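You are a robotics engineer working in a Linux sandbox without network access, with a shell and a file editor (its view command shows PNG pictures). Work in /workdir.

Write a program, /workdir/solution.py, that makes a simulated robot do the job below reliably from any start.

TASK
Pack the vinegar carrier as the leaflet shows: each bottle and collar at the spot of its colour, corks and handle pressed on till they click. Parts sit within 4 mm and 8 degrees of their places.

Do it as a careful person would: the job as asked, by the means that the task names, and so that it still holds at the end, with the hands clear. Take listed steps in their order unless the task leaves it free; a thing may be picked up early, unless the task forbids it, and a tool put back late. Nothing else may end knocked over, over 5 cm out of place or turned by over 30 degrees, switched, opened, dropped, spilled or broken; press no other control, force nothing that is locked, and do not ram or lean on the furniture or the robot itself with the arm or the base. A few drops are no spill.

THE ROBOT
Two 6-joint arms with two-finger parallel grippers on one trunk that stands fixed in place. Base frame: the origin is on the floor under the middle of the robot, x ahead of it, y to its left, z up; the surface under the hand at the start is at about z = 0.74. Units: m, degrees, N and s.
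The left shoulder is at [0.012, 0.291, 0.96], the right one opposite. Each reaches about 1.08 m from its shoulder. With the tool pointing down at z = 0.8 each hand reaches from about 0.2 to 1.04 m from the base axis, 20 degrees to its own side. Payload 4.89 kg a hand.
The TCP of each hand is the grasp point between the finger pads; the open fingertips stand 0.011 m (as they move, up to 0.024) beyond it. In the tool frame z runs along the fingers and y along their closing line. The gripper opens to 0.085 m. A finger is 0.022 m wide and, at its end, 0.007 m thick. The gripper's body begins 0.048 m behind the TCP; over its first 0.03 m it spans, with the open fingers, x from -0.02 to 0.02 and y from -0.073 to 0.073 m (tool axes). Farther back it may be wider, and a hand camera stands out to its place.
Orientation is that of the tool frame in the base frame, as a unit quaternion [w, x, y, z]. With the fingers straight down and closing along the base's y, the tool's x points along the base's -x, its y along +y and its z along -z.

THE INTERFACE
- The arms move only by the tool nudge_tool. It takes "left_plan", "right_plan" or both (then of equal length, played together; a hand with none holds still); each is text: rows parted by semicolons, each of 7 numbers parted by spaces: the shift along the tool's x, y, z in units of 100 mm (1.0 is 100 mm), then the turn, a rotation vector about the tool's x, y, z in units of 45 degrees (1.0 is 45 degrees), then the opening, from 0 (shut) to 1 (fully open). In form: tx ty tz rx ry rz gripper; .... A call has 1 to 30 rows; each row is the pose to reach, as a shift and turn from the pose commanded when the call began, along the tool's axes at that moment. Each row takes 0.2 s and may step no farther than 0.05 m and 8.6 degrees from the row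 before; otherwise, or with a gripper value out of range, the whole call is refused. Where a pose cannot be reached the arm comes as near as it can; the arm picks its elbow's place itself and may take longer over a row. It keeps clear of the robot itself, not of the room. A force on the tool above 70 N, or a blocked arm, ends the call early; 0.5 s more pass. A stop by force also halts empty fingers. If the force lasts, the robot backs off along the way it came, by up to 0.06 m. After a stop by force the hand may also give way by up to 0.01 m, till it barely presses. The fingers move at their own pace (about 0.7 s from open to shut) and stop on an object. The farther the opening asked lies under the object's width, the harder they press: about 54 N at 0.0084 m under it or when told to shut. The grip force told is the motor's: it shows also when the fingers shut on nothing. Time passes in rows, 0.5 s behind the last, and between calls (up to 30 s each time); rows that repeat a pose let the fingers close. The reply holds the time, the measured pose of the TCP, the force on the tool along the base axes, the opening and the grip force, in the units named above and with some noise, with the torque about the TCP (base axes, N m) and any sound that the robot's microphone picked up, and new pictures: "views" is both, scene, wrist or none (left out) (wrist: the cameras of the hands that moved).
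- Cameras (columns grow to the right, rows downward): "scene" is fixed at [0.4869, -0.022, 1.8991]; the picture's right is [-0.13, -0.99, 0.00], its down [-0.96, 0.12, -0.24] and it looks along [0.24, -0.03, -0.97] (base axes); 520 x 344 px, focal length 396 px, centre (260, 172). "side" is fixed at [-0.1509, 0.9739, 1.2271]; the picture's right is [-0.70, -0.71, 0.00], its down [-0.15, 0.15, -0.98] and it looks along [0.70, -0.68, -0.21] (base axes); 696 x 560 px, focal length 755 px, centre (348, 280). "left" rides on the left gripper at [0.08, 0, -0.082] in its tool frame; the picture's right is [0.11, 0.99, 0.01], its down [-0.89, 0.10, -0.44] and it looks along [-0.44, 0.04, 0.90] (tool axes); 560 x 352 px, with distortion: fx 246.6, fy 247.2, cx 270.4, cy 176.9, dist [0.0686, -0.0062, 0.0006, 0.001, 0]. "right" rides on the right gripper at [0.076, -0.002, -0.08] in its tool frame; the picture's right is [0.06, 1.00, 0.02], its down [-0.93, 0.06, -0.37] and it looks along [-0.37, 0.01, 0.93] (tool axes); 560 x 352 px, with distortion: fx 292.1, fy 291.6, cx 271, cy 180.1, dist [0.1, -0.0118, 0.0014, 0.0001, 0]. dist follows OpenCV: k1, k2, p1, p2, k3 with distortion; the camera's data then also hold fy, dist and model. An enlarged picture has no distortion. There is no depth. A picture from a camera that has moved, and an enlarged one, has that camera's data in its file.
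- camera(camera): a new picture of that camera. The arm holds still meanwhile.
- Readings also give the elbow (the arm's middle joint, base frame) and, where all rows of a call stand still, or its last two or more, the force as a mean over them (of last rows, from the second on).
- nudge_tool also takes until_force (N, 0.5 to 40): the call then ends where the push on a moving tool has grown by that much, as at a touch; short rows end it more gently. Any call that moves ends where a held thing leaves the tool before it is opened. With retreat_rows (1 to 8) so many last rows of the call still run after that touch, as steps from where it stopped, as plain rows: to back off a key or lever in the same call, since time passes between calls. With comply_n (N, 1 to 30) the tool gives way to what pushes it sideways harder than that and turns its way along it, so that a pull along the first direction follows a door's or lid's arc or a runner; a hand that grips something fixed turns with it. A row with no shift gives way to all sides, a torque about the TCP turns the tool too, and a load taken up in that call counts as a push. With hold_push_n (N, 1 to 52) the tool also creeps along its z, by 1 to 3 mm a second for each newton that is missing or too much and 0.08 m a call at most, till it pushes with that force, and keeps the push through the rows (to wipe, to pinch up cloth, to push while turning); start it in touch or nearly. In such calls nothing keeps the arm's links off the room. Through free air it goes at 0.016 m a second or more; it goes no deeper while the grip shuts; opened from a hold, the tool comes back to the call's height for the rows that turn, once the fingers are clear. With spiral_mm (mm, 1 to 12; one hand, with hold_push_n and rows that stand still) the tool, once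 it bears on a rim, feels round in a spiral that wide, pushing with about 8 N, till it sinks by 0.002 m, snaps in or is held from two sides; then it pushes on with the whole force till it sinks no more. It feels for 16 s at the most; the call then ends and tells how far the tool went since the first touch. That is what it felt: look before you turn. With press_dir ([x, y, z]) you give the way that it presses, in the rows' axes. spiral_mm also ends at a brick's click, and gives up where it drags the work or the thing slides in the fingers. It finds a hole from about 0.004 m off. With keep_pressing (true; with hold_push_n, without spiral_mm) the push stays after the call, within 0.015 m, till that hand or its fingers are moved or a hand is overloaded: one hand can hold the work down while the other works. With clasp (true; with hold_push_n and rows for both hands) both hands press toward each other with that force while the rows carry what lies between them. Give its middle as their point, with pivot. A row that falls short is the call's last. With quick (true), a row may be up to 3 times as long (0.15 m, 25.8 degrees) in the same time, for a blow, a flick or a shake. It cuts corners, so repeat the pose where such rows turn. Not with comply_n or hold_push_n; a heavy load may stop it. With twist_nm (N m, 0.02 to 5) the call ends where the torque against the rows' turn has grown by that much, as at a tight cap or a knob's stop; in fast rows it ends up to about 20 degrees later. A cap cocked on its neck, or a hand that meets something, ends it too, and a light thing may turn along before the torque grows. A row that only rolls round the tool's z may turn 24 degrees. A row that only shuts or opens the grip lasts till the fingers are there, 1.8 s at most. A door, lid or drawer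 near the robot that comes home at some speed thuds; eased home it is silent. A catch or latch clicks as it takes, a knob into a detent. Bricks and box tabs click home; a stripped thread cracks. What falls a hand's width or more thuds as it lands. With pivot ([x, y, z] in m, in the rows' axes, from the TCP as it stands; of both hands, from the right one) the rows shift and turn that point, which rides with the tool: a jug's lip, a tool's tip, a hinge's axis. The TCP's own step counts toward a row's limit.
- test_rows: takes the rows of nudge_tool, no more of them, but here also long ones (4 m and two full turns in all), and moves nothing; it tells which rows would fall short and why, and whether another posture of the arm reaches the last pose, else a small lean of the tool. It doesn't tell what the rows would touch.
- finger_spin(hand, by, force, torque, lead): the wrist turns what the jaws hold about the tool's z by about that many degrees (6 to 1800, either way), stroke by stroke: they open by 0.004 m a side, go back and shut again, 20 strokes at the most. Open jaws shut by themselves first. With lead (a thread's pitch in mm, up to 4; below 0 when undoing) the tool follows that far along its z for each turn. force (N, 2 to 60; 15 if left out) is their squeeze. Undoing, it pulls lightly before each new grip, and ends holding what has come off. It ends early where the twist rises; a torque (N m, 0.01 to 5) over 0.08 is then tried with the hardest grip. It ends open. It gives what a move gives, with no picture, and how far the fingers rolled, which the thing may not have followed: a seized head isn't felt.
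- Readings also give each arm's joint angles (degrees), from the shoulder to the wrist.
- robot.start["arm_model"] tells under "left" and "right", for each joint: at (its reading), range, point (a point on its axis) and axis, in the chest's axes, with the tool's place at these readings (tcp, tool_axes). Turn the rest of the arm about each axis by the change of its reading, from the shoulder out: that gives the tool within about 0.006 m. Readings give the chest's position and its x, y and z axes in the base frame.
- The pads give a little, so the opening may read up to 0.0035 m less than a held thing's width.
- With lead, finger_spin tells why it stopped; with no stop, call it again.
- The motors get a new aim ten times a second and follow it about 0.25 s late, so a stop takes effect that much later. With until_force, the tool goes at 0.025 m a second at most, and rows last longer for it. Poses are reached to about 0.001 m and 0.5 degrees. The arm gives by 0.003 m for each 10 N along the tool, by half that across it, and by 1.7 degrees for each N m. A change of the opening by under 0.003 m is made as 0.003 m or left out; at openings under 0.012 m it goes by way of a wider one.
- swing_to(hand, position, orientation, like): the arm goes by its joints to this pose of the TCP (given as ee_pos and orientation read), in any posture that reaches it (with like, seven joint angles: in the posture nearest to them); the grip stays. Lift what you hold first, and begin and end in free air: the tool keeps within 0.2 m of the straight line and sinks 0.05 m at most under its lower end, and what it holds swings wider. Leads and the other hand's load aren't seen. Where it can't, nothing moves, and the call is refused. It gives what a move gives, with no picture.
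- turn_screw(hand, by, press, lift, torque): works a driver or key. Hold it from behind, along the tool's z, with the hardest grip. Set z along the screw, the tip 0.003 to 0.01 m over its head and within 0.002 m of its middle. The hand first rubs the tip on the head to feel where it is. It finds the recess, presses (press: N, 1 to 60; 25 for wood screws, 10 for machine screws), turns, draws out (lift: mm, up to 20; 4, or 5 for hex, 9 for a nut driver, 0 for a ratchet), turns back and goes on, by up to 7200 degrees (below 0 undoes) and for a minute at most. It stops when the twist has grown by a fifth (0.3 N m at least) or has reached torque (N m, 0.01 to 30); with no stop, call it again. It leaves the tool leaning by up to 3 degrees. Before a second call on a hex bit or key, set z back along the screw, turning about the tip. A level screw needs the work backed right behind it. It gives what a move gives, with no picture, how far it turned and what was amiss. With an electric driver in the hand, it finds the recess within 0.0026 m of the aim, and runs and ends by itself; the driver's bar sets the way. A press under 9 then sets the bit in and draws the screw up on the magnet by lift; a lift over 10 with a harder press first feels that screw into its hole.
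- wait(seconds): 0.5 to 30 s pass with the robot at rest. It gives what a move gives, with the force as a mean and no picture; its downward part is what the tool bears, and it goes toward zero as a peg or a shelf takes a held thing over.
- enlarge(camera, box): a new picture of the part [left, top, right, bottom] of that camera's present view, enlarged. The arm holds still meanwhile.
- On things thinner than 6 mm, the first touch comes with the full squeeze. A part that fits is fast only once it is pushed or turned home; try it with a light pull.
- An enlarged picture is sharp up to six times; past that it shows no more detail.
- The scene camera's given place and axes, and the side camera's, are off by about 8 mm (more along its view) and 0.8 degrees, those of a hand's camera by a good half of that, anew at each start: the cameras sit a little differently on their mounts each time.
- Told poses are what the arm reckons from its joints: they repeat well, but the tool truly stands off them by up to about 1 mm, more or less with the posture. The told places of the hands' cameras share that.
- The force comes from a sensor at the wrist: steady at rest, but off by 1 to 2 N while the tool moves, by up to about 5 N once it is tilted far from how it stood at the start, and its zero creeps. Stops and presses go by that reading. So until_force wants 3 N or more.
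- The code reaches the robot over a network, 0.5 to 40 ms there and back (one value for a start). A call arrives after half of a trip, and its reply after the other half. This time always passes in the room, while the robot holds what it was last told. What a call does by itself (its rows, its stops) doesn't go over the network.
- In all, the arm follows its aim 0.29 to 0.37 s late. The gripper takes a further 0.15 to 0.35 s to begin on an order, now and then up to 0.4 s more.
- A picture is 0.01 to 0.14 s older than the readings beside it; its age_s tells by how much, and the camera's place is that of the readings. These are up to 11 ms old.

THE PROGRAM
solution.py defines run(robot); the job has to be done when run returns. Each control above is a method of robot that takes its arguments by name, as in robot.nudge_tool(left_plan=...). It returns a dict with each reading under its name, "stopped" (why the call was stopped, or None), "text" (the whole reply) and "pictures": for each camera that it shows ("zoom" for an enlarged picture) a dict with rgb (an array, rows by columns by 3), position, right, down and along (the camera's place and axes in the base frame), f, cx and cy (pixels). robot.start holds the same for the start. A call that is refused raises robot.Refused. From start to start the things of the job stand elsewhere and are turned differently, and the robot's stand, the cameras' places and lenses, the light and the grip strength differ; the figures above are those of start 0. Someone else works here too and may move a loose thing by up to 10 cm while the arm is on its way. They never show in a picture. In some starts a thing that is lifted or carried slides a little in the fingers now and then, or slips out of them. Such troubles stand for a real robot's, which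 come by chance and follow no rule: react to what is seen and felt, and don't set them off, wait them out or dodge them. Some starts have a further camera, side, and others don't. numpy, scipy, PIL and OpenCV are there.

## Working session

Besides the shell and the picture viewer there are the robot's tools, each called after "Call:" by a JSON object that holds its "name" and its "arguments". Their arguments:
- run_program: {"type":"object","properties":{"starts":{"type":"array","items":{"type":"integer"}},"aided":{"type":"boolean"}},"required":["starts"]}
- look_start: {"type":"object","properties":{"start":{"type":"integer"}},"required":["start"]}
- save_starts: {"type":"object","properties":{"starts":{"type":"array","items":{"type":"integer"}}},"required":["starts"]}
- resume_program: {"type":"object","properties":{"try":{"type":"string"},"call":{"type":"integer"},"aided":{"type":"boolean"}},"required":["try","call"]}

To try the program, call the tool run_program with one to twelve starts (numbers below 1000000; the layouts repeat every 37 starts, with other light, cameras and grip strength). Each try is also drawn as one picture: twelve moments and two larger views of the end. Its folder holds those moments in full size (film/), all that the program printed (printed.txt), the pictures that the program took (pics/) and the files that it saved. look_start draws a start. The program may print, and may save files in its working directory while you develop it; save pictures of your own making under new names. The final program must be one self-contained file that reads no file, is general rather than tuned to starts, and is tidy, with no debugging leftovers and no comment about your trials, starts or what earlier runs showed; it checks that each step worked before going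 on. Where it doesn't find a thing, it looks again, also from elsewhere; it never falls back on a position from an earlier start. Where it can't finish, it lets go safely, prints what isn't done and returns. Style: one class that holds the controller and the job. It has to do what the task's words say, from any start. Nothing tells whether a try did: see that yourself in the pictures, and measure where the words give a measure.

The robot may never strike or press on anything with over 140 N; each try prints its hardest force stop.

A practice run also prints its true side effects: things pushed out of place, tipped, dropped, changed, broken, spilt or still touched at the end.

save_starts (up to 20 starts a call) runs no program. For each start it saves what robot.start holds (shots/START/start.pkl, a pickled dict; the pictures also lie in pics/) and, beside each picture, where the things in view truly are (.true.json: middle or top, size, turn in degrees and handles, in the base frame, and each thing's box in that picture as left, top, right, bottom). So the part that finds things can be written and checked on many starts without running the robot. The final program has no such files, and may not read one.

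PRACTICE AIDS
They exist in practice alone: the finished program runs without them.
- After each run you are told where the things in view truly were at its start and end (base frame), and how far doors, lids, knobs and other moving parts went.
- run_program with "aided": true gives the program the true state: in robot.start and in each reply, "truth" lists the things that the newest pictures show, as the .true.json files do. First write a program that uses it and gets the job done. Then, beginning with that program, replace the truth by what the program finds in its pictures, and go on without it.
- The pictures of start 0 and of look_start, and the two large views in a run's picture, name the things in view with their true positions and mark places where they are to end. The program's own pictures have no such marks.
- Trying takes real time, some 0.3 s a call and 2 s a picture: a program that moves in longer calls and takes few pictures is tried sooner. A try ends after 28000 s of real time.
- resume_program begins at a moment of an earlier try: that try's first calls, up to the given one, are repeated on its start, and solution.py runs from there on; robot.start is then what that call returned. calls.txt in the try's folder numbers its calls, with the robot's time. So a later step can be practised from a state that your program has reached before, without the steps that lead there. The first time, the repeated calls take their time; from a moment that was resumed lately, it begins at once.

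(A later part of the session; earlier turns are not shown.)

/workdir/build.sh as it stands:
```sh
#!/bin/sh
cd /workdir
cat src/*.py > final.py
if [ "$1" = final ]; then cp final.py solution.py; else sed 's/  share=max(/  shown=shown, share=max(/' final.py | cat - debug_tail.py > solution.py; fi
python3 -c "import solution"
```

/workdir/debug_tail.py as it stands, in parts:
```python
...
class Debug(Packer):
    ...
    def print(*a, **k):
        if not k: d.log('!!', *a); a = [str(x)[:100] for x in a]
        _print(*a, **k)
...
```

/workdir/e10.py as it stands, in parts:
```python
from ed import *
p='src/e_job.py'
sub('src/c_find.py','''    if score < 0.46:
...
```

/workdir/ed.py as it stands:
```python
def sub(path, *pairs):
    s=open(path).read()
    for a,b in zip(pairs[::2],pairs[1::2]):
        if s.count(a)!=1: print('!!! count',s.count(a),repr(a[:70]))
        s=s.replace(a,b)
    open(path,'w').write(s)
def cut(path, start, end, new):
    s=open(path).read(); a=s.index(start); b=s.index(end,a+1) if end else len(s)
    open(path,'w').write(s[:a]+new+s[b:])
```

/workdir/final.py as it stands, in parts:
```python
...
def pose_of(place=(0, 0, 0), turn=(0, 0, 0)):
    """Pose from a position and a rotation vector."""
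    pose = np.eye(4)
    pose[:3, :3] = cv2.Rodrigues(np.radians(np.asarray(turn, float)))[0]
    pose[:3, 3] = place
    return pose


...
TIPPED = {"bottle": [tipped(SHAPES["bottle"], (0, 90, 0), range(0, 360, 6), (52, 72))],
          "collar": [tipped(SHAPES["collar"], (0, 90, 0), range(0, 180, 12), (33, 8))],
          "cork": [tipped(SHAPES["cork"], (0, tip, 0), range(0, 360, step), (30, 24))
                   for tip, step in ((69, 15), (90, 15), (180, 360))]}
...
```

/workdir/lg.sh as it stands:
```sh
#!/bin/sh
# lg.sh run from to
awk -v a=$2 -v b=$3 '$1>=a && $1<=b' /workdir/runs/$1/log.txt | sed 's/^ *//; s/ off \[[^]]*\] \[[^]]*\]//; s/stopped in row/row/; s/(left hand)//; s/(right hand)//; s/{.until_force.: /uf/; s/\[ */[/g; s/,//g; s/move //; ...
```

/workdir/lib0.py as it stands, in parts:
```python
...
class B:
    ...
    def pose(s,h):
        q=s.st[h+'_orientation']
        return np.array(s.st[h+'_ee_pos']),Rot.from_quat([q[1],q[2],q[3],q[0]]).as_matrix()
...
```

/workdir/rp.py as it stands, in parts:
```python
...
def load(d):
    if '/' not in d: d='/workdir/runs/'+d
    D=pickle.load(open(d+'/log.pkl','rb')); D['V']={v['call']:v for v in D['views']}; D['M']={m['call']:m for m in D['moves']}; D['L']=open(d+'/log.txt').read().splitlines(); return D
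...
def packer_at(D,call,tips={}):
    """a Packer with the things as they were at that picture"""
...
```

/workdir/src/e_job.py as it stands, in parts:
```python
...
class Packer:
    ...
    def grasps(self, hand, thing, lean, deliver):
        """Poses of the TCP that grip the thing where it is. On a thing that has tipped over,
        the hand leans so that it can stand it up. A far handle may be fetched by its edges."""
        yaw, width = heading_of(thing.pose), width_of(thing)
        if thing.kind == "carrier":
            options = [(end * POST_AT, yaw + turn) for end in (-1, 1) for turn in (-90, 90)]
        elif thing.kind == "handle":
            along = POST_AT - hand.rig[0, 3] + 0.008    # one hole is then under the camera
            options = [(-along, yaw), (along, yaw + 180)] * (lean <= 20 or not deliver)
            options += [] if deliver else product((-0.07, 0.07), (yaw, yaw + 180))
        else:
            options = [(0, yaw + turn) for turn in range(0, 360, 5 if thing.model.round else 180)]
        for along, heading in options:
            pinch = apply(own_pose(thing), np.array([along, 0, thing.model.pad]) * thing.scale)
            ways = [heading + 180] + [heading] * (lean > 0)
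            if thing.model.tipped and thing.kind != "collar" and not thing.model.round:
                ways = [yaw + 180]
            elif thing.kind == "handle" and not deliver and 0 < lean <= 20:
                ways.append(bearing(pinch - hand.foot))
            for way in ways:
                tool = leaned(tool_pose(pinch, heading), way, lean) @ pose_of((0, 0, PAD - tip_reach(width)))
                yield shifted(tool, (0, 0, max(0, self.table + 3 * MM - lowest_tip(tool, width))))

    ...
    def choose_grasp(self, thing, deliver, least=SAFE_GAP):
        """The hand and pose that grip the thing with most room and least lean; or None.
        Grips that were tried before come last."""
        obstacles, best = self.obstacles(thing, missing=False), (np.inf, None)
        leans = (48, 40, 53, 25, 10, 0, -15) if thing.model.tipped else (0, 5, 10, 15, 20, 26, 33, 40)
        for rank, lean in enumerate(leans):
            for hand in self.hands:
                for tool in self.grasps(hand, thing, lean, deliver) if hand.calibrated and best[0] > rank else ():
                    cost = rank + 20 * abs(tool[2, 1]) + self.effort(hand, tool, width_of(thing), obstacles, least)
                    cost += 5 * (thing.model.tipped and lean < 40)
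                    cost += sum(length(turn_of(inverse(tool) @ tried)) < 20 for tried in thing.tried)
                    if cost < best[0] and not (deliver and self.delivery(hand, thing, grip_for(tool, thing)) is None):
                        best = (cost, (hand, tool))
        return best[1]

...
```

Call:
{"name": "run_program", "arguments": {"starts": [100,101,102,103,104,105,131,132], "aided": true}}

```text
start 100: the program ran to its end; ended at 564 s after 407 calls; force stops 0; side effects: none; picture: runs/034_start100/film.png
truly, at the start (base frame, m): bottle carrier middle [0.779, 0.166, 0.852], turned 169.0 degrees; raspberry vinegar bottle middle [0.743, 0.479, 0.826], turned 61.0 degrees; red neck collar middle [0.806, -0.189, 0.746], turned -94.0 degrees; tarragon vinegar bottle middle [0.638, 0.279, 0.826], turned -105.0 degrees; green neck collar middle [0.699, 0.061, 0.746], turned 166.0 degrees; honey vinegar bottle middle [0.789, 0.308, 0.826], turned -166.0 degrees; yellow neck collar middle [0.756, -0.209, 0.746], turned 157.0 degrees; cork stopper middle [0.468, -0.136, 0.752], turned 83.0 degrees; cork stopper middle [0.864, -0.214, 0.752], turned -91.0 degrees; cork stopper middle [0.573, 0.029, 0.752], turned 145.0 degrees; oak handle middle [0.842, -0.008, 0.746], turned -60.0 degrees
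truly, at the end (base frame, m): bottle carrier middle [0.599, 0.151, 0.852], turned -179.0 degrees; raspberry vinegar bottle middle [0.663, 0.151, 0.835], turned -178.0 degrees; red neck collar middle [0.663, 0.151, 0.892], turned -99.0 degrees; tarragon vinegar bottle middle [0.599, 0.15, 0.835], turned -178.0 degrees; green neck collar middle [0.599, 0.15, 0.892], turned -69.0 degrees; honey vinegar bottle middle [0.535, 0.15, 0.835], turned -179.0 degrees; yellow neck collar middle [0.535, 0.15, 0.892], turned 155.0 degrees; cork stopper middle [0.663, 0.151, 0.921], turned 64.0 degrees; cork stopper middle [0.535, 0.15, 0.921], turned -98.0 degrees; cork stopper middle [0.599, 0.15, 0.921], turned 178.0 degrees; oak handle middle [0.599, 0.151, 0.958], turned 1.0 degrees
The carrier is packed.
off 0.8/1 1.0/1 0.2/0 1.2 1.3 0.8 1.1 1.3 0.8 0.6
calls 407 clock 563.5 cpu 39 ('left', 0.35) carrier

start 101: the program ran to its end; ended at 623 s after 464 calls; force stops 0; side effects: none; picture: runs/034_start101/film.png
truly, at the start (base frame, m): bottle carrier middle [0.671, 0.125, 0.847], turned -149.0 degrees; raspberry vinegar bottle middle [0.886, 0.331, 0.824], turned 76.0 degrees; red neck collar middle [0.788, -0.281, 0.75], turned -108.0 degrees; tarragon vinegar bottle middle [0.842, 0.153, 0.824], turned -134.0 degrees; green neck collar middle [0.627, -0.04, 0.75], turned 19.0 degrees; honey vinegar bottle middle [0.525, 0.071, 0.824], turned -128.0 degrees; yellow neck collar middle [0.699, -0.271, 0.75], turned -83.0 degrees; cork stopper middle [0.527, -0.124, 0.755], turned 78.0 degrees; cork stopper middle [0.83, 0.073, 0.755], turned -108.0 degrees; cork stopper middle [0.541, -0.057, 0.755], turned -139.0 degrees; oak handle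 middle [0.771, -0.144, 0.75], turned -103.0 degrees
truly, at the end (base frame, m): bottle carrier middle [0.656, 0.079, 0.847], turned -137.0 degrees; raspberry vinegar bottle middle [0.7, 0.12, 0.832], turned -139.0 degrees; red neck collar middle [0.7, 0.12, 0.885], turned -52.0 degrees; tarragon vinegar bottle middle [0.656, 0.079, 0.832], turned -137.0 degrees; green neck collar middle [0.656, 0.079, 0.885], turned 85.0 degrees; honey vinegar bottle middle [0.613, 0.039, 0.832], turned -136.0 degrees; yellow neck collar middle [0.613, 0.039, 0.885], turned -35.0 degrees; cork stopper middle [0.656, 0.079, 0.912], turned 156.0 degrees; cork stopper middle [0.7, 0.12, 0.912], turned -69.0 degrees; cork stopper middle [0.613, 0.039, 0.912], turned -106.0 degrees; oak handle middle [0.656, 0.079, 0.945], turned -137.0 degrees
Setback: stopped in row 5 (left hand): the held thing left the tool; the commanded pose is now the m
The carrier is packed.
off 1.3/-2 0.7/0 0.9/1 1.2 0.4 0.6 1.3 0.7 0.9 0.8
calls 464 clock 622.9 cpu 57 ('scene', 0.35) carrier cork

start 102: the program ran to its end; ended at 624 s after 459 calls; force stops 0; side effects: none; picture: runs/034_start102/film.png
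truly, at the start (base frame, m): bottle carrier middle [0.688, 0.229, 0.843], turned -70.0 degrees; raspberry vinegar bottle middle [0.825, 0.431, 0.82], turned 54.0 degrees; red neck collar middle [0.712, -0.094, 0.747], turned -52.0 degrees; tarragon vinegar bottle middle [0.578, 0.439, 0.82], turned 45.0 degrees; green neck collar middle [0.533, -0.002, 0.747], turned -70.0 degrees; honey vinegar bottle middle [0.694, 0.508, 0.82], turned 32.0 degrees; yellow neck collar middle [0.673, 0.068, 0.747], turned 56.0 degrees; cork stopper middle [0.571, 0.283, 0.753], turned -126.0 degrees; cork stopper middle [0.514, 0.191, 0.753], turned 73.0 degrees; cork stopper middle [0.808, 0.126, 0.753], turned 41.0 degrees; oak handle middle [0.764, -0.05, 0.747], turned -95.0 degrees
truly, at the end (base frame, m): bottle carrier middle [0.448, 0.139, 0.843], turned -70.0 degrees; raspberry vinegar bottle middle [0.43, 0.193, 0.827], turned -70.0 degrees; red neck collar middle [0.43, 0.193, 0.879], turned 63.0 degrees; tarragon vinegar bottle middle [0.449, 0.14, 0.827], turned -69.0 degrees; green neck collar middle [0.449, 0.14, 0.879], turned -43.0 degrees; honey vinegar bottle middle [0.469, 0.085, 0.827], turned -68.0 degrees; yellow neck collar middle [0.469, 0.084, 0.879], turned 5.0 degrees; cork stopper middle [0.469, 0.085, 0.906], turned -61.0 degrees; cork stopper middle [0.449, 0.14, 0.906], turned 3.0 degrees; cork stopper middle [0.43, 0.193, 0.906], turned -19.0 degrees; oak handle middle [0.448, 0.139, 0.938], turned -70.0 degrees
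The carrier is packed.
off 2.2/0 1.5/1 1.1/2 2.3 1.6 1.4 2.2 1.4 0.9 0.1
calls 459 clock 624.4 cpu 40 ('scene', 3.0) carrier bottle

start 103: the program ran to its end; ended at 612 s after 445 calls; force stops 0; side effects: none; picture: runs/034_start103/film.png
truly, at the start (base frame, m): bottle carrier middle [0.677, 0.233, 0.833], turned -144.0 degrees; raspberry vinegar bottle middle [0.7, 0.402, 0.81], turned -56.0 degrees; red neck collar middle [0.67, -0.088, 0.738], turned 144.0 degrees; tarragon vinegar bottle middle [0.687, 0.61, 0.81], turned 42.0 degrees; green neck collar middle [0.722, -0.19, 0.738], turned 120.0 degrees; honey vinegar bottle middle [0.52, 0.319, 0.81], turned -54.0 degrees; yellow neck collar middle [0.719, 0.003, 0.738], turned 111.0 degrees; cork stopper middle [0.596, -0.232, 0.743], turned 87.0 degrees; cork stopper middle [0.535, 0.01, 0.743], turned 72.0 degrees; cork stopper middle [0.455, -0.083, 0.743], turned 43.0 degrees; oak handle middle [0.782, -0.028, 0.738], turned -97.0 degrees
truly, at the end (base frame, m): bottle carrier middle [0.56, 0.174, 0.833], turned -144.0 degrees; raspberry vinegar bottle middle [0.606, 0.209, 0.817], turned -144.0 degrees; red neck collar middle [0.606, 0.209, 0.869], turned 175.0 degrees; tarragon vinegar bottle middle [0.558, 0.175, 0.817], turned -144.0 degrees; green neck collar middle [0.558, 0.175, 0.869], turned 145.0 degrees; honey vinegar bottle middle [0.512, 0.141, 0.817], turned -146.0 degrees; yellow neck collar middle [0.512, 0.141, 0.869], turned 173.0 degrees; cork stopper middle [0.558, 0.175, 0.895], turned 175.0 degrees; cork stopper middle [0.606, 0.209, 0.895], turned 137.0 degrees; cork stopper middle [0.512, 0.141, 0.895], turned 43.0 degrees; oak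 handle middle [0.56, 0.174, 0.928], turned -144.0 degrees
Setback: the cork has moved
The carrier is packed.
off 1.8/0 2.4/0 1.7/-2 1.7 2.3 1.6 1.7 2.3 1.6 0.7
calls 445 clock 611.8 cpu 44 ('scene', 0.35) carrier

start 104: the program ran to its end; ended at 651 s after 484 calls; force stops 0; side effects: none; picture: runs/034_start104/film.png
truly, at the start (base frame, m): bottle carrier middle [0.647, 0.09, 0.844], turned 27.0 degrees; raspberry vinegar bottle middle [0.692, 0.436, 0.819], turned 160.0 degrees; red neck collar middle [0.856, -0.262, 0.739], turned 4.0 degrees; tarragon vinegar bottle middle [0.601, 0.241, 0.819], turned 100.0 degrees; green neck collar middle [0.628, -0.081, 0.739], turned 65.0 degrees; honey vinegar bottle middle [0.74, 0.28, 0.819], turned 21.0 degrees; yellow neck collar middle [0.782, -0.209, 0.739], turned -79.0 degrees; cork stopper middle [0.713, -0.072, 0.746], turned 19.0 degrees; cork stopper middle [0.71, -0.228, 0.746], turned 143.0 degrees; cork stopper middle [0.9, 0.072, 0.745], turned -174.0 degrees; oak handle middle [0.818, -0.034, 0.739], turned -80.0 degrees
truly, at the end (base frame, m): bottle carrier middle [0.647, 0.091, 0.844], turned 27.0 degrees; raspberry vinegar bottle middle [0.591, 0.063, 0.827], turned 28.0 degrees; red neck collar middle [0.591, 0.063, 0.884], turned 31.0 degrees; tarragon vinegar bottle middle [0.649, 0.09, 0.827], turned 26.0 degrees; green neck collar middle [0.649, 0.09, 0.884], turned 104.0 degrees; honey vinegar bottle middle [0.703, 0.119, 0.827], turned 29.0 degrees; yellow neck collar middle [0.704, 0.119, 0.884], turned -56.0 degrees; cork stopper middle [0.703, 0.119, 0.913], turned 3.0 degrees; cork stopper middle [0.649, 0.09, 0.913], turned -165.0 degrees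; cork stopper middle [0.591, 0.063, 0.913], turned -138.0 degrees; oak handle middle [0.647, 0.091, 0.948], turned -153.0 degrees
The carrier is packed.
off 0.6/1 2.2/-1 0.6/2 0.6 2.2 0.9 0.7 2.3 0.7 0.2
calls 484 clock 650.7 cpu 104 ('scene', 3.0)

start 105: the program ran to its end; ended at 593 s after 410 calls; force stops 0; side effects: none; picture: runs/034_start105/film.png
truly, at the start (base frame, m): bottle carrier middle [0.742, 0.208, 0.849], turned 107.0 degrees; raspberry vinegar bottle middle [0.584, 0.44, 0.824], turned 176.0 degrees; red neck collar middle [0.688, -0.038, 0.745], turned -80.0 degrees; tarragon vinegar bottle middle [0.532, 0.374, 0.824], turned -135.0 degrees; green neck collar middle [0.756, -0.068, 0.745], turned -130.0 degrees; honey vinegar bottle middle [0.81, 0.421, 0.824], turned -82.0 degrees; yellow neck collar middle [0.66, -0.212, 0.745], turned -170.0 degrees; cork stopper middle [0.903, 0.201, 0.751], turned -20.0 degrees; cork stopper middle [0.57, -0.133, 0.751], turned -98.0 degrees; cork stopper middle [0.532, 0.138, 0.751], turned 170.0 degrees; oak handle middle [0.876, 0.015, 0.745], turned -84.0 degrees
truly, at the end (base frame, m): bottle carrier middle [0.653, 0.148, 0.849], turned 119.0 degrees; raspberry vinegar bottle middle [0.684, 0.092, 0.833], turned 119.0 degrees; red neck collar middle [0.684, 0.092, 0.889], turned 40.0 degrees; tarragon vinegar bottle middle [0.654, 0.148, 0.833], turned 118.0 degrees; green neck collar middle [0.654, 0.148, 0.889], turned -28.0 degrees; honey vinegar bottle middle [0.622, 0.203, 0.833], turned 118.0 degrees; yellow neck collar middle [0.622, 0.203, 0.889], turned -58.0 degrees; cork stopper middle [0.994, 0.166, 0.75], turned 7.0 degrees; cork stopper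 middle [0.654, 0.148, 0.918], turned 2.0 degrees; cork stopper middle [0.622, 0.203, 0.918], turned 125.0 degrees; oak handle middle [0.876, 0.015, 0.745], turned -84.0 degrees
Setback: the cork has moved
Setback: stopped in row 2 (left hand): the held thing left the tool; the commanded pose is now the m
Setback: no grip reaches the cork
Setback: no grip reaches the cork
Setback: no grip reaches the cork
Setback: no grip reaches the cork
Setback: the cork has moved
Setback: no grip reaches the cork
Setback: no grip reaches the cork
Setback: no grip reaches the cork
Setback: no grip reaches the cork
Setback: no grip reaches the cork
Not done: cork, handle.
off 1.4/0 1.2/-1 0.8/-1 1.2 1.0 0.3 62.4 1.1 0.6 332.4
calls 410 clock 593.3 cpu 76 ('left', 3.0) carrier cork cork cork cork cork cork cork cork cork

start 131: the program ran to its end; ended at 538 s after 402 calls; force stops 0; side effects: none; picture: runs/034_start131/film.png
truly, at the start (base frame, m): bottle carrier middle [0.867, -0.016, 0.857], turned -173.0 degrees; raspberry vinegar bottle middle [0.77, 0.167, 0.832], turned 162.0 degrees; red neck collar middle [0.758, -0.324, 0.753], turned 172.0 degrees; tarragon vinegar bottle middle [1.008, 0.029, 0.832], turned -99.0 degrees; green neck collar middle [0.796, -0.454, 0.753], turned -128.0 degrees; honey vinegar bottle middle [0.869, 0.239, 0.832], turned -129.0 degrees; yellow neck collar middle [0.726, -0.175, 0.753], turned 141.0 degrees; cork stopper middle [0.922, -0.383, 0.759], turned 35.0 degrees; cork stopper middle [0.681, -0.422, 0.759], turned -70.0 degrees; cork stopper middle [0.919, -0.196, 0.759], turned -66.0 degrees; oak handle middle [0.848, -0.253, 0.753], turned -108.0 degrees
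truly, at the end (base frame, m): bottle carrier middle [0.717, -0.015, 0.857], turned -173.0 degrees; raspberry vinegar bottle middle [0.78, -0.008, 0.84], turned -175.0 degrees; red neck collar middle [0.78, -0.008, 0.897], turned 167.0 degrees; tarragon vinegar bottle middle [0.718, -0.015, 0.84], turned -176.0 degrees; green neck collar middle [0.718, -0.015, 0.897], turned -104.0 degrees; honey vinegar bottle middle [0.655, -0.022, 0.84], turned -174.0 degrees; yellow neck collar middle [0.655, -0.022, 0.897], turned 69.0 degrees; cork stopper middle [0.718, -0.015, 0.926], turned 47.0 degrees; cork stopper middle [0.655, -0.022, 0.926], turned -48.0 degrees; cork stopper middle [0.78, -0.008, 0.926], turned -45.0 degrees; oak handle middle [0.717, -0.015, 0.961], turned -173.0 degrees
Setback: the red collar has moved
The carrier is packed.
off 0.9/-2 1.0/-3 0.7/-1 0.9 1.0 0.6 1.1 1.2 0.9 0.7
calls 402 clock 538.2 cpu 36 ('scene', 0.35) carrier bottle

start 132: the program ran to its end; ended at 566 s after 409 calls; force stops 0; side effects: none; picture: runs/034_start132/film.png
truly, at the start (base frame, m): bottle carrier middle [0.693, 0.155, 0.849], turned -84.0 degrees; raspberry vinegar bottle middle [0.537, 0.226, 0.826], turned 107.0 degrees; red neck collar middle [0.704, -0.027, 0.751], turned -127.0 degrees; tarragon vinegar bottle middle [0.859, 0.373, 0.826], turned 60.0 degrees; green neck collar middle [0.703, -0.144, 0.751], turned -163.0 degrees; honey vinegar bottle middle [0.708, 0.512, 0.826], turned 11.0 degrees; yellow neck collar middle [0.747, -0.052, 0.751], turned 3.0 degrees; cork stopper middle [0.462, -0.146, 0.756], turned -112.0 degrees; cork stopper middle [0.572, 0.094, 0.756], turned -78.0 degrees; cork stopper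 middle [0.719, -0.241, 0.756], turned 23.0 degrees; oak handle middle [0.825, -0.07, 0.751], turned -94.0 degrees
truly, at the end (base frame, m): bottle carrier middle [0.679, 0.125, 0.849], turned -61.0 degrees; raspberry vinegar bottle middle [0.651, 0.178, 0.833], turned -60.0 degrees; red neck collar middle [0.65, 0.178, 0.887], turned 38.0 degrees; tarragon vinegar bottle middle [0.679, 0.125, 0.833], turned -61.0 degrees; green neck collar middle [0.679, 0.125, 0.887], turned -49.0 degrees; honey vinegar bottle middle [0.708, 0.073, 0.833], turned -64.0 degrees; yellow neck collar middle [0.708, 0.073, 0.887], turned -64.0 degrees; cork stopper middle [0.679, 0.125, 0.915], turned -12.0 degrees; cork stopper middle [0.708, 0.073, 0.915], turned -119.0 degrees; cork stopper middle [0.651, 0.178, 0.915], turned 138.0 degrees; oak handle middle [0.679, 0.125, 0.948], turned -60.0 degrees
The carrier is packed.
off 1.6/1 0.1/0 0.3/-3 0.9 0.1 0.3 1.8 0.9 1.0 0.7
calls 409 clock 565.8 cpu 31 ('scene', 0.35) carrier
```

```bash
cd /workdir && grep -n "!!" runs/034_start105/log.txt | head -5 | cut -c1-120; N=$(grep "held thing left" runs/034_start105/log.txt | head -1 | awk '{print $1}'); ./lg.sh 034_start105 $((N-22)) $((N+22)); ls runs/034_start105/ | grep cork | tail -30 | tr '\n' ' '
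```

```text
277:285 415.2 !! Setback: the cork has moved
292:298 435.8 !! Setback: stopped in row 2 (left hand): the held thing left the tool; the commanded pose is now the meas
304:308 460.3 !! Setback: no grip reaches the cork
310:312 463.0 !! Setback: no grip reaches the cork
316:316 465.5 !! Setback: no grip reaches the cork
276 r 4 [621.8 203.4 1036.9] F [0.6 -0.3 1.0] op 49.3/49.5 g 0.2 
277 r 1 [622.6 204. 1036.8] F [0.6 -0.5 1.1] op 49.3/49.5 g 0.1 
278 M right yellow collar True sup 0.97/0.97 sh 0.73 [623.5 202.2 881.1] d [0.6 -1.1] err [1.5 0.2 0.2] tilt 2
278 == pack cork
279 r 18 [320.3 -420. 1120. ] F [0.7 -0.3 1.2] op 49.3/49.5 g 0.1 
280 l 16 [845.2 215.9 1036.7] F [0.3 0.4 0.4] op 46.9/46.4 g 0.0 
281 M left cork True sup 0.78/0.75 sh 1.00 [903.7 200.2 737. ] d [0.4 -0.4] err [0.7 -0.8 0.2] tilt 0
283 l 2 [904. 200.6 1037.3] F [0.5 0.6 0.3] op 46.9/46.4 g 0.1 
284 l 6 [904.7 200.1 814.1] F [0.6 -0.1 0.2] op 46.9/46.4 g 0.1 
285 ** moved cork stopper [955. 186. 751.] by 54 tilt 0
285 M left cork False sup 0.22/0.14 sh 1.00 [907.7 203.2 737. ] d [4. 3.] err [-47.3 17.2 0.2] tilt 0
285 !! Setback: the cork has moved
285 == pack cork
286 l 6 [903.7 201.2 1037.1] F [0.6 0.2 0.0] op 46.9/46.4 g 0.1 
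287 l 2 [845.8 215.5 1036.7] F [0.4 0.0 0.4] op 46.9/46.4 g 0.0 
288 ** moved cork stopper [979. 179. 751.] by 25 tilt 0
288 M left cork False sup 0.58/0.23 sh 1.00 TIP 69 [923.5 195.1 737. ] d [19.7 -5.2] err [-55.5 16.1 0.2] tilt 0
290 M left cork True sup 0.70/0.60 sh 1.00 [979.6 178.8 737. ] d [0.2 -0.1] err [0.6 -0.2 0.2] tilt 0
291 l 9 [978.2 182. 1036.9] F [0.0 0.9 0.0] op 46.9/46.4 g 0.1 
292 l 6 [978.6 181.3 816.3] F [0.5 -0.1 0.4] op 46.9/46.4 g 0.1 
293 M left cork True sup 0.82/0.77 sh 1.00 [979.3 179.3 737. ] d [-0.3 0.4] err [0.3 0.3 0.2] tilt 0
294 l 2 [978.4 182.6 796.7] F [0.6 0.4 0.7] op 46.9/46.4 g 0.1 
295 l 6 [977.9 182.6 773.4] F [0.4 0.3 0.9] op 46.9/46.4 g 0.0 uf6} 
296 l 3 [977.9 182.6 773.5] F [0.7 0.4 0.8] op 29.9/0.0 g 26.6 
297 took cork sup 0.94/0.92 sh 0.92 [2.6 0.6 22.4] d [0.4 0.5 0. ] raw [0. 0. 0.] 0.0 err [-0.1 -0.1 0.2] tilt 0
298 l 2 [978.6 182. 823.4] F [0.6 0.4 -0.1] op 0.0/0.0 g 21.7 row 2 : the held thing left the tool 
298 !! Setback: row 2 : the held thing left the tool; the commanded pose is now the measured one
299 l 3 [978.6 182. 823.4] F [0.7 0.4 0.1] op 0.0/0.0 g 21.9 
300 l 3 [978.7 182. 823.4] F [0.4 0.5 0.0] op 46.9/46.4 g 0.1 
300 == pack cork
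301 l 6 [977.7 182.4 1036.9] F [0.4 0.6 -0.1] op 46.9/46.4 g 0.1 
302 l 19 [319.7 499.6 1118.9] F [0.8 -0.2 0.2] op 46.9/46.4 g 0.1 
303 ** moved cork stopper [994. 166. 750.] by 20 tilt 68
304 M scene cork True sup 0.54/0.46 sh 1.00 TIP 69 [995.2 169.1 737. ] d [-5. -11.2] err [1.2 3.1 2.8] tilt 68 yaw -47.6
305 l 18 [929.2 185.5 1036.6] F [0.2 0.8 0.1] op 46.9/46.4 g 0.0 
306 M left cork True sup 0.60/0.59 sh 1.00 TIP 69 [994.7 165.7 737. ] d [-0.6 -1.5] err [0.7 -0.3 2.8] tilt 68 yaw -47.9
308 M left cork True sup 0.62/0.59 sh 1.00 TIP 69 [994.7 165.6 737. ] d [0. -0.1] err [0.7 -0.4 2.8] tilt 68 yaw -48.1
308 == bring cork
308 !! Setback: no grip reaches the cork
308 == pack cork
309 l 2 [928.6 184.1 1036.2] F [0.8 0.5 0.6] op 46.9/46.4 g 0.1 
310 M left cork True sup 0.67/0.65 sh 1.00 TIP 69 [994.7 165. 737. ] d [-0. -0.6] err [0.7 -1. 2.8] tilt 68 yaw -48.9
312 M left cork True sup 0.65/0.64 sh 1.00 TIP 69 [994.5 165. 737. ] d [-0.2 -0. ] err [0.5 -1. 2.8] tilt 68 yaw -49.0
312 == bring cork
312 !! Setback: no grip reaches the cork
312 == pack cork
313 l 2 [928.5 184.1 1036.2] F [0.3 0.7 0.0] op 46.9/46.4 g 0.0 
314 M left cork True sup 0.56/0.52 sh 1.00 [986. 165.2 737. ] d [-8.5 0.2] err [-8. -0.8 1.2] tilt 68
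316 M left cork True sup 0.65/0.62 sh 1.00 TIP 69 [995. 165.4 737. ] d [8.9 0.2] err [1. -0.6 2.8] tilt 68 yaw -47.9
316 == bring cork
316 !! Setback: no grip reaches the cork
316 == pack cork
317 l 2 [928.3 184. 1035.8] F [0.1 0.2 0.0] op 46.9/46.4 g 0.0 
318 M left cork True sup 0.66/0.64 sh 1.00 TIP 69 [994.8 165.3 737. ] d [-0.2 -0.1] err [0.8 -0.7 2.8] tilt 68 yaw -47.8
320 M left cork False sup 0.53/0.51 sh 1.00 [986.3 165.9 737. ] d [-8.4 0.6] err [-7.7 -0.1 2.8] tilt 68 yaw -47.8
m316_cork.jpg m318_cork.jpg m320_cork.jpg m321_cork.jpg m324_cork.jpg m328_cork.jpg m332_held_cork.jpg m336_held_cork.jpg m339_held_cork.jpg m347_cork.jpg m356_cork.jpg m360_cork.jpg m364_held_cork.jpg m368_held_cork.jpg m371_held_cork.jpg m379_cork.jpg m381_cork.jpg m383_cork.jpg m386_cork.jpg m389_cork.jpg m391_cork.jpg m393_cork.jpg m395_cork.jpg m397_cork.jpg m399_cork.jpg m401_cork.jpg m403_cork.jpg m404_cork.jpg m406_cork.jpg m408_cork.jpg 
```

```bash
cd /workdir && cat src/d_arms.py; sed -n 150,298p src/a_shapes.py
```

```text
# ---------------------------------------------------------------- the arms

FULL_OPENING = 0.085
UPPER_ARM, FOREARM, WRIST_ASIDE, WRIST_AHEAD, HAND_LENGTH = 0.425, 0.392, 0.134, 0.1, 0.242
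TRAVEL = 0.30       # height of the TCP over the table at which the hand clears everything
PAD = 0.011         # from a pad's middle to its sides and to the fingertip
PINCH = np.array([0, 0, 0.013])     # the middle of the pads, in the tool's frame
GIVE = 0.0003       # how far the arm yields to a newton along the tool
EASY_REACH = 0.85   # from an arm's foot, with the hand upright at that height


def tool_pose(place, heading):
    """The hand pointing down, with its camera looking toward the heading."""
    return pose_of(place, (0, 0, heading)) @ pose_of(turn=(0, 180, 0))


def lean_of(tool):
    return 180 - tilt_of(tool)


def leaned(tool, way, angle):
    return turned_in_place(tool, angle * toward(way - 90))


def tip_reach(opening):
    """How far the fingertips stand beyond the TCP."""
    return np.interp(opening, (0.026, 0.047, 0.066, 0.085), (0.024, 0.0215, 0.0175, 0.011))


def lowest_tip(tool, width):
    """The height of the lowest corner of the fingertips, as they close on a width."""
    corners = grid((-PAD, PAD), (-width / 2 - 0.008, width / 2 + 0.008)) + (0, 0, tip_reach(width))
    return apply(tool, corners)[:, 2].min()


def grip_for(tool, thing):
    """The pose of a thing's own axes in the tool's frame, once the pads have squared and centred it."""
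    grip = inverse(tool) @ thing.pose
    if thing.model.tipped:
        top = -tool[:3, 2] if thing.kind == "collar" or thing.model.round else thing.pose[:3, 0]
        yaw = heading_of(tool) + 180 * (toward(heading_of(tool)) @ top < 0)
        grip = inverse(tool) @ pose_of(thing.pose[:3, 3], (0, 0, yaw)) @ frame_of(thing.model, thing.scale)
    if thing.kind == "handle":
        grip = turned_about(grip, PINCH, wrapped(90 - bearing(grip[:3, 1]), 180) * np.array([0, 0, 1]))
    return grip if thing.kind == "carrier" else shifted(grip, (0, -grip[1, 3], 0))


def told_pose(reply, name):
    pose = pose_of(reply[f"{name}_ee_pos"])
    pose[:3, :3] = Rotation.from_quat(np.roll(reply[f"{name}_orientation"], -1)).as_matrix()
    return pose


def arm_for(hand, tool):
    """The arm's posture for a pose of the TCP: where its joints are, and if it gets there."""
    wrist = apply(tool, (0, 0, -HAND_LENGTH))
    out = wrist - hand.foot
    swing = bearing(out) + hand.side * np.degrees(np.arcsin(min(1, WRIST_ASIDE / length(out[:2]))))
    across = toward(swing + 90)
    ahead = unit(np.cross(tool[:3, 2], across))
    knuckle = wrist - WRIST_AHEAD * ahead
    end = knuckle + hand.side * WRIST_ASIDE * across
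    stretch, line = length(end - hand.foot), unit(end - hand.foot)
    along = min(UPPER_ARM, (stretch ** 2 + UPPER_ARM ** 2 - FOREARM ** 2) / (2 * stretch))
    elbow = hand.foot + along * line + np.sqrt(UPPER_ARM ** 2 - along ** 2) * np.cross(line, across)
    twist = bearing((-ahead @ tool[:3, 0], -ahead @ tool[:3, 1]))
    return SimpleNamespace(joints=(wrist, knuckle, end, elbow), swing=swing, twist=twist,
                           spare=UPPER_ARM + FOREARM - 0.008 - stretch)


def reaches(hand, tool):
    """Whether the arm gets to the pose, and to a little over it."""
    arms = [arm_for(hand, shifted(tool, (0, 0, lift))) for lift in (0, 0.07)]
    return all(0 < arm.spare < 0.6 and abs(arm.twist) < 165 for arm in arms)


def lookout(hand, place, heading):
    """A pose for looking that the arm can take, as near as may be to the one asked for."""
    out = (place - hand.foot) * (1, 1, 0)
    tool = tool_pose(hand.foot + unit(out) * min(length(out), EASY_REACH + 0.05), heading)
    twist = arm_for(hand, tool).twist
    return turned_in_place(tool, (0, 0, np.clip(twist, -155, 155) - twist))


def within_reach(hand, tool):
    """The pose, leaned outward as little as it takes for the arm to get there."""
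    way = bearing(tool[:3, 3] - hand.foot)
    for _ in range(25):
        if arm_for(hand, tool).spare > 0:
            break
        tool = leaned(tool, way, 1.5)
    return tool


def between(start, end, pace, spin=0.0):
    """Poses from one to the other, in steps that a row may take; `spin` tells which way round."""
    shift = end[:3, 3] - start[:3, 3]
    rest = turn_of(end @ inverse(turned_in_place(start, (0, 0, spin))))
    count = max(1, int(np.ceil(max(length(shift) / pace, (abs(spin) + length(rest)) / 8) - 0.02)))
    return [shifted(turned_in_place(turned_in_place(start, (0, 0, part * spin)), part * rest), part * shift)
            for part in np.arange(1, count + 1) / count]


def rows_to(hand, start, end, pace):
    """A straight way for the TCP on which the wrist stays within its range."""
    before, after = arm_for(hand, start), arm_for(hand, end)
    rows = [start]
    for pose in between(start, end, pace, after.swing + after.twist - before.swing - before.twist):
        rows += between(rows[-1], within_reach(hand, pose), 0.048)
    return rows[1:]


def finger_bodies(opening):
    """The fingertips, the links behind them and the palm, in the tool's frame."""
    half, tip = opening / 2 / MM, tip_reach(opening) / MM
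    finger = [(half + 0.5, tip), (half + 8, tip), (half + 14, tip - 38), (half + 0.5, tip - 38)]
    links = [(half + 2, tip - 35), (half + 26, tip - 38), (half + 34, tip - 48), (54 + 0.4 * half, -80), (8, -80)]
    bodies = [solid([(x, side * y, z) for x in (-depth, depth) for y, z in section])
              for depth, section in ((11.5, finger), (19, links)) for side in (-1, 1)]
    return bodies + [block((-18, 18), (-25, 25), (-100, -46))]


def arm_spheres(hand, tool, opening):
    """Centres and radii of spheres that cover the fingers, hand, camera, wrist and forearm."""
    half, tip = opening / 2 / MM, tip_reach(opening) / MM
    spheres = [(*(hand.rig[:3, 3] / MM + (6, 0, -13)), 22), (55, 0, -110, 15)]
    spheres += [(0, 0, z, 41) for z in (-90, -120, -150, -180, -210)]
    for side in (-1, 1):
        spheres += [(x, side * (half + 4), tip - up, 5) for x in (-7, 7) for up in (5, 20)]
        spheres += [(x, side * (half + 7), tip - 45, 10) for x in (-10, 10)]
        spheres += [(0, side * (half + 21), tip - 50, 14), (0, side * (40 + 0.4 * half), -68, 19)]
        spheres += [(-41, side * 10, z, 16) for z in (-92, -110)]
    spheres = np.array(spheres) * MM
    joints = arm_for(hand, tool).joints
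    links = np.vstack([np.linspace(a, b, count) for a, b, count in zip(joints, joints[1:], (3, 4, 9))])
    return np.vstack([apply(tool, spheres[:, :3]), links]), np.r_[spheres[:, 3], np.full(len(links), 0.05)]


def clearance(hand, tool, opening, obstacles):
    """The least gap between the arm and the obstacle points, on the way down to this pose too."""
    centres, radii = arm_spheres(hand, tool, opening)
    dx, dy, dz = (centres[:, None, k] - obstacles[:, k] for k in range(3))
    return float((np.sqrt((dx * dx + dy * dy + dz.clip(min=0) ** 2).min(1, initial=1)) - radii).min())
        normals = body.planes[:, :3] @ pose[:3, :3].T
        result.append(SimpleNamespace(corners=apply(pose, body.corners * scale),
                                      planes=np.c_[normals, body.planes[:, 3] * scale - normals @ pose[:3, 3]]))
    return result


def shape(solids, edges, skin, flanks=(), turns=(0,), grip=(0, 0), frame=np.eye(4)):
    """A thing's model.

    solids, edges, skin: its bodies, its sharp edges, and points that bear its colour
    flanks: conical faces (x, lower radius, lower z, upper radius, upper z, samples)
    turns: the ways in which it may be turned on the table
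    grip: its width between the pads, and the pads' height over its foot
    frame: where its own axes are, if it lies tipped over
    """
    corners = np.vstack([body.corners for body in solids])
    middle, half = (corners.min(0) + corners.max(0)) / 2, np.ptp(corners, axis=0) / 2
    around = np.vstack([middle * (1, 1, 0) + ring(1.3, 0, count=16)[:, :3].clip(-1, 1) * (half + gap)
                        for gap in (0.015, 0.07)])
    edges, skin = np.vstack(edges) * [MM, MM, MM, 1, 1, 1], np.vstack(skin)[:, :3] * MM
    return SimpleNamespace(solids=solids, edges=edges, flanks=flanks, skin=skin, around=around,
                           points=np.vstack([edges[::2, :3], skin]), turns=turns, round=len(turns) == 1,
                           corners=corners, middle=middle, half=half, radius=length(corners - middle).max(),
                           width=grip[0] * MM, pad=grip[1] * MM, frame=frame, tipped=tilt_of(frame) > 1, cargo=[])


def tipped(model, tip, turns, grip):
    """A model as it lies after tipping over."""
    corners = apply(pose_of(turn=tip), model.corners)
    frame = pose_of(-corners.min(0) - np.ptp(corners, axis=0) * (0.5, 0.5, 0), tip)
    solids = placed(model.solids, frame)
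    edges = np.c_[apply(frame, model.edges[:, :3]) / MM, model.edges[:, 3:] @ frame[:3, :3].T]
    body = solids[0].corners / MM
    skin = [body.mean(0) + part * (body[::3] - body.mean(0)) for part in (0.25, 0.5, 0.75)]
    return shape(solids, [edges], skin, model.flanks, turns, grip, frame)


def carrier_shape():
    top, rim = 204.5, 61
    gable = [(-33.3, 0), (-33.7, 67), (-13.9, top), (13.9, top), (33.7, 67), (33.3, 0)]
    solids, edges, skin, flanks = [block((-102.5, 102.5), (-33.3, 33.3), (0, 8))], [], [], []
    for side in (-1, 1):
        inner, outer, peg = side * 90.5, side * 102.5, side * 96.5
        wall, divider = (side * 29.6, side * 33.7), (side * 29.5, side * 33.4)
        solids += [solid([(x, y, z) for x in (inner, outer) for y, z in gable]),
                   block((-inner, inner), wall, (8, rim)),
                   block(divider, (-29.6, 29.6), (0, 59.5)),
                   turned((5, top), (5, 218), (3.5, 221), x=peg)]
        edges += [polyline(*[(outer, y, z) for y, z in gable + gable[:1]]),
                  polyline(*[(inner, y, z) for y, z in gable[1:-1]]),
                  polyline((-outer, side * 33.3, 0), (outer, side * 33.3, 0), step=8),
                  ring(3.5, 221, peg, 10)]
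        edges += [polyline((inner, y, top), (outer, y, top)) for y in (-13.9, 13.9)]
        edges += [polyline((-inner, y, rim), (inner, y, rim)) for y in wall]
        edges += [polyline((x, -29.6, 59.5), (x, 29.6, 59.5)) for x in divider]
        skin += [polyline((-inner, side * 31, rim), (inner, side * 31, rim), step=25),
                 polyline((peg, 0, 40), (peg, 0, top), step=25)]
        flanks.append((peg, 5, top, 5, 218, 3))
    return shape(solids, edges, skin, flanks, range(0, 180, 6), grip=(12, 181))


def bottle_shape():
    body, shoulder, neck, foot, top = 26, 110.5, 12.5, 136, 172
    return shape([turned((body, 0), (body, shoulder), (neck, foot)), turned((neck, foot), (neck, top))],
                 [ring(neck, top), ring(10.5, top), ring(body, shoulder), ring(body, 2, count=16)],
                 [ring(21, 121, count=16)],
                 [(0, body, 10, body, shoulder, 12), (0, body, shoulder, neck, foot, 4),
                  (0, neck, foot, neck, top, 8)], grip=(25, 156))


def collar_shape():
    return shape([turned((16.5, 0), (16.5, 16))], [ring(radius, z) for radius in (16.5, 13.5) for z in (0, 16)],
                 [ring(15, 16, count=16)], [(0, 16.5, 0, 16.5, 16, 4)], grip=(33, 14))


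def cork_shape():
    return shape([turned((15, 17), (15, 26), (13.5, 28)), turned((7.5, 0), (9, 2), (9, 17))],
                 [ring(15, 26), ring(15, 17), ring(13.5, 28, count=18), ring(7.5, 0, count=18)],
                 [ring(10, 28, count=10), ring(4, 28, count=4)],
                 [(0, 15, 17, 15, 26, 3), (0, 9, 2, 9, 17, 5)], grip=(30, 24))


def leaflet_shape():
    sheet = [(-210, 0, 4), (210, 0, 4), (210, 148, 261), (-210, 148, 261)]
    return shape([solid(sheet + [(x, y, 0) for x in (-210, 210) for y in (0, 190)])],
                 [polyline(*sheet, sheet[0], step=12)],
                 [polyline((-210, 148 * up, 4 + 257 * up), (210, 148 * up, 4 + 257 * up), step=25)
                  for up in np.linspace(0.03, 0.97, 10)], turns=range(-140, -39, 4))


def bar_shape(half_length, half_width, height, holes, hole_radius):
    corners = [(-half_length, -half_width), (half_length, -half_width),
               (half_length, half_width), (-half_length, half_width)]
    edges = [ring(hole_radius, height, x, 20) for x in holes]
    for index, (a, b) in enumerate(zip(corners, corners[1:] + corners[:1])):
        edges += [polyline((*a, height), (*b, height), step=2.5 if index % 2 else 6),
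                  polyline((*a, height), (*a, 0), (*b, 0), step=8)]
    skin = [polyline((-half_length, y, height), (half_length, y, height), step=18)
            for y in (-0.6 * half_width, 0.6 * half_width)]
    return shape([block((-half_length, half_length), (-half_width, half_width), (0, height))],
                 edges, skin, turns=range(0, 180, 6), grip=(2 * half_width, 14))


SHAPES = {"carrier": carrier_shape(), "bottle": bottle_shape(), "collar": collar_shape(),
          "cork": cork_shape(), "handle": bar_shape(108.5, 12, 16, (-96.5, 96.5), 5.3),
          "rack": bar_shape(74.5, 20, 20, (-49.7, 0, 49.7), 9.5), "leaflet": leaflet_shape()}
TIPPED = {"bottle": [tipped(SHAPES["bottle"], (0, 90, 0), range(0, 360, 6), (52, 72))],
          "collar": [tipped(SHAPES["collar"], (0, 90, 0), range(0, 180, 12), (33, 8))],
          "cork": [tipped(SHAPES["cork"], (0, tip, 0), range(0, 360, step), (30, 24))
                   for tip, step in ((69, 15), (90, 15), (180, 360))]}
LANDMARKS = ("leaflet", "carrier")      # large enough to have their sizes measured
LOOKALIKES = {"collar": SHAPES["cork"], "cork": SHAPES["collar"]}


def hidden(points, eye, bodies):
    """Which points have one of the bodies between them and the eye."""
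    result = np.zeros(len(points), bool)
    for body in bodies:
        outside = points @ body.planes[:, :3].T + body.planes[:, 3] + 0.15 * MM
        rate = (eye - points) @ body.planes[:, :3].T + 1e-12
        crossing = -outside / rate
        enters = np.where(rate < 0, crossing, 0).max(1).clip(min=0)
        leaves = np.where(rate > 0, crossing, 1).min(1).clip(max=1)
        result |= enters < leaves
    return result


def gap_to(points, bodies):
    """About how far each point lies from the nearest body."""
    gaps = [(points @ body.planes[:, :3].T + body.planes[:, 3]).max(-1) for body in bodies]
    return np.min([np.ones(points.shape[:-1]), *gaps], 0)


def outline(model, eye):
    """Points and tangents of the edges that show from the eye, all in the shape's frame."""
    parts, own_eye = [model.edges], apply(inverse(model.frame), eye)
    for *cone, count in model.flanks:
        x, r0, z0, r1, z1 = np.array(cone) * MM
        off = own_eye[:2] - (x, 0)
        cosine = (r0 + (r1 - r0) * (own_eye[2] - z0) / (z1 - z0)) / (length(off) + 1e-9)
        if abs(cosine) < 0.9:
            for side in (-1, 1):
                out = toward(bearing(off) + side * np.degrees(np.arccos(cosine)))
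                a, b = apply(model.frame, [out * r0 + (x, 0, z0), out * r1 + (x, 0, z1)])
                along = (np.arange(count)[:, None] + 0.5) / count
                parts.append(np.c_[a + along * (b - a), np.tile(unit(b - a), (count, 1))])
    edges = np.vstack(parts)
    edges = edges[length(np.cross(edges[:, 3:], unit(eye - edges[:, :3]))) > 0.15]
    return edges[~hidden(edges[:, :3], eye, model.solids + model.cargo)]
```

```bash
cd /workdir && cat > w22.py <<'EOF'
from rp import *
D=load('034_start105'); P=packer_at(D,310)
for kind,things in (('cork',P.corks),('collar',P.collars),('bottle',P.bottles)):
    t=[c for c in P.corks if c.pose[0,3]>0.95][0] if kind=='cork' else things[0]
    keep=[(o,o.known) for o in P.things]
    for o in P.things: o.known=False
    for model in [t.upright]+TIPPED[kind][:1]:
        t.model=model; row=[]
        for r in (0.9,0.93,0.96,0.99,1.02,1.05,1.08):
            ok=[]
            for yaw in range(0,360,30):
                t.pose=pose_of((0.06+r*np.cos(0.25),0.42-r*np.sin(0.25),P.table),(0,0,yaw)); ok.append(P.choose_grasp(t,False) is not None)
                if model.round: break
            row.append('%.2f:%.2f'%(r,np.mean(ok)))
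        print(kind,model.tipped,*row)
EOF
python3 w22.py; python3 - <<'EOF'
from ed import sub
sub('src/e_job.py','''        the hand leans so that it can stand it up. A far handle may be fetched by its edges."""''','''        the hand leans so that it can stand it up. To fetch a far thing it may lean sideways too."""''',
'''            elif thing.kind == "handle" and not deliver and 0 < lean <= 20:''','''            if (thing.kind == "handle" or thing.model.tipped) and not deliver and 0 < lean <= 20:''',
'''(48, 40, 53, 25, 10, 0, -15) if''','''(48, 40, 53, 25, 10, 0, -15, 20, -30) if''')
EOF
./build.sh final; python3 w22.py
```

```text
cork False 0.90:1.00 0.93:1.00 0.96:1.00 0.99:1.00 1.02:1.00 1.05:1.00 1.08:0.00
cork True 0.90:1.00 0.93:0.83 0.96:0.50 0.99:0.33 1.02:0.33 1.05:0.17 1.08:0.00
collar False 0.90:1.00 0.93:1.00 0.96:1.00 0.99:1.00 1.02:1.00 1.05:1.00 1.08:0.00
collar True 0.90:1.00 0.93:1.00 0.96:0.67 0.99:0.67 1.02:0.50 1.05:0.33 1.08:0.00
bottle False 0.90:1.00 0.93:1.00 0.96:1.00 0.99:1.00 1.02:1.00 1.05:0.00 1.08:0.00
bottle True 0.90:1.00 0.93:0.83 0.96:0.67 0.99:0.33 1.02:0.17 1.05:0.08 1.08:0.00
cork False 0.90:1.00 0.93:1.00 0.96:1.00 0.99:1.00 1.02:1.00 1.05:1.00 1.08:0.00
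cork True 0.90:1.00 0.93:1.00 0.96:1.00 0.99:1.00 1.02:0.42 1.05:0.17 1.08:0.00
collar False 0.90:1.00 0.93:1.00 0.96:1.00 0.99:1.00 1.02:1.00 1.05:1.00 1.08:0.00
collar True 0.90:1.00 0.93:1.00 0.96:1.00 0.99:1.00 1.02:0.50 1.05:0.33 1.08:0.00
bottle False 0.90:1.00 0.93:1.00 0.96:1.00 0.99:1.00 1.02:1.00 1.05:0.00 1.08:0.00
bottle True 0.90:1.00 0.93:1.00 0.96:1.00 0.99:1.00 1.02:0.33 1.05:0.08 1.08:0.00
```

```bash
cd /workdir && sed -i "s/^EXPOSE = .*/EXPOSE = [('left', 3.0)]/" debug_tail.py && ./build.sh
```

```text
(no output)
```

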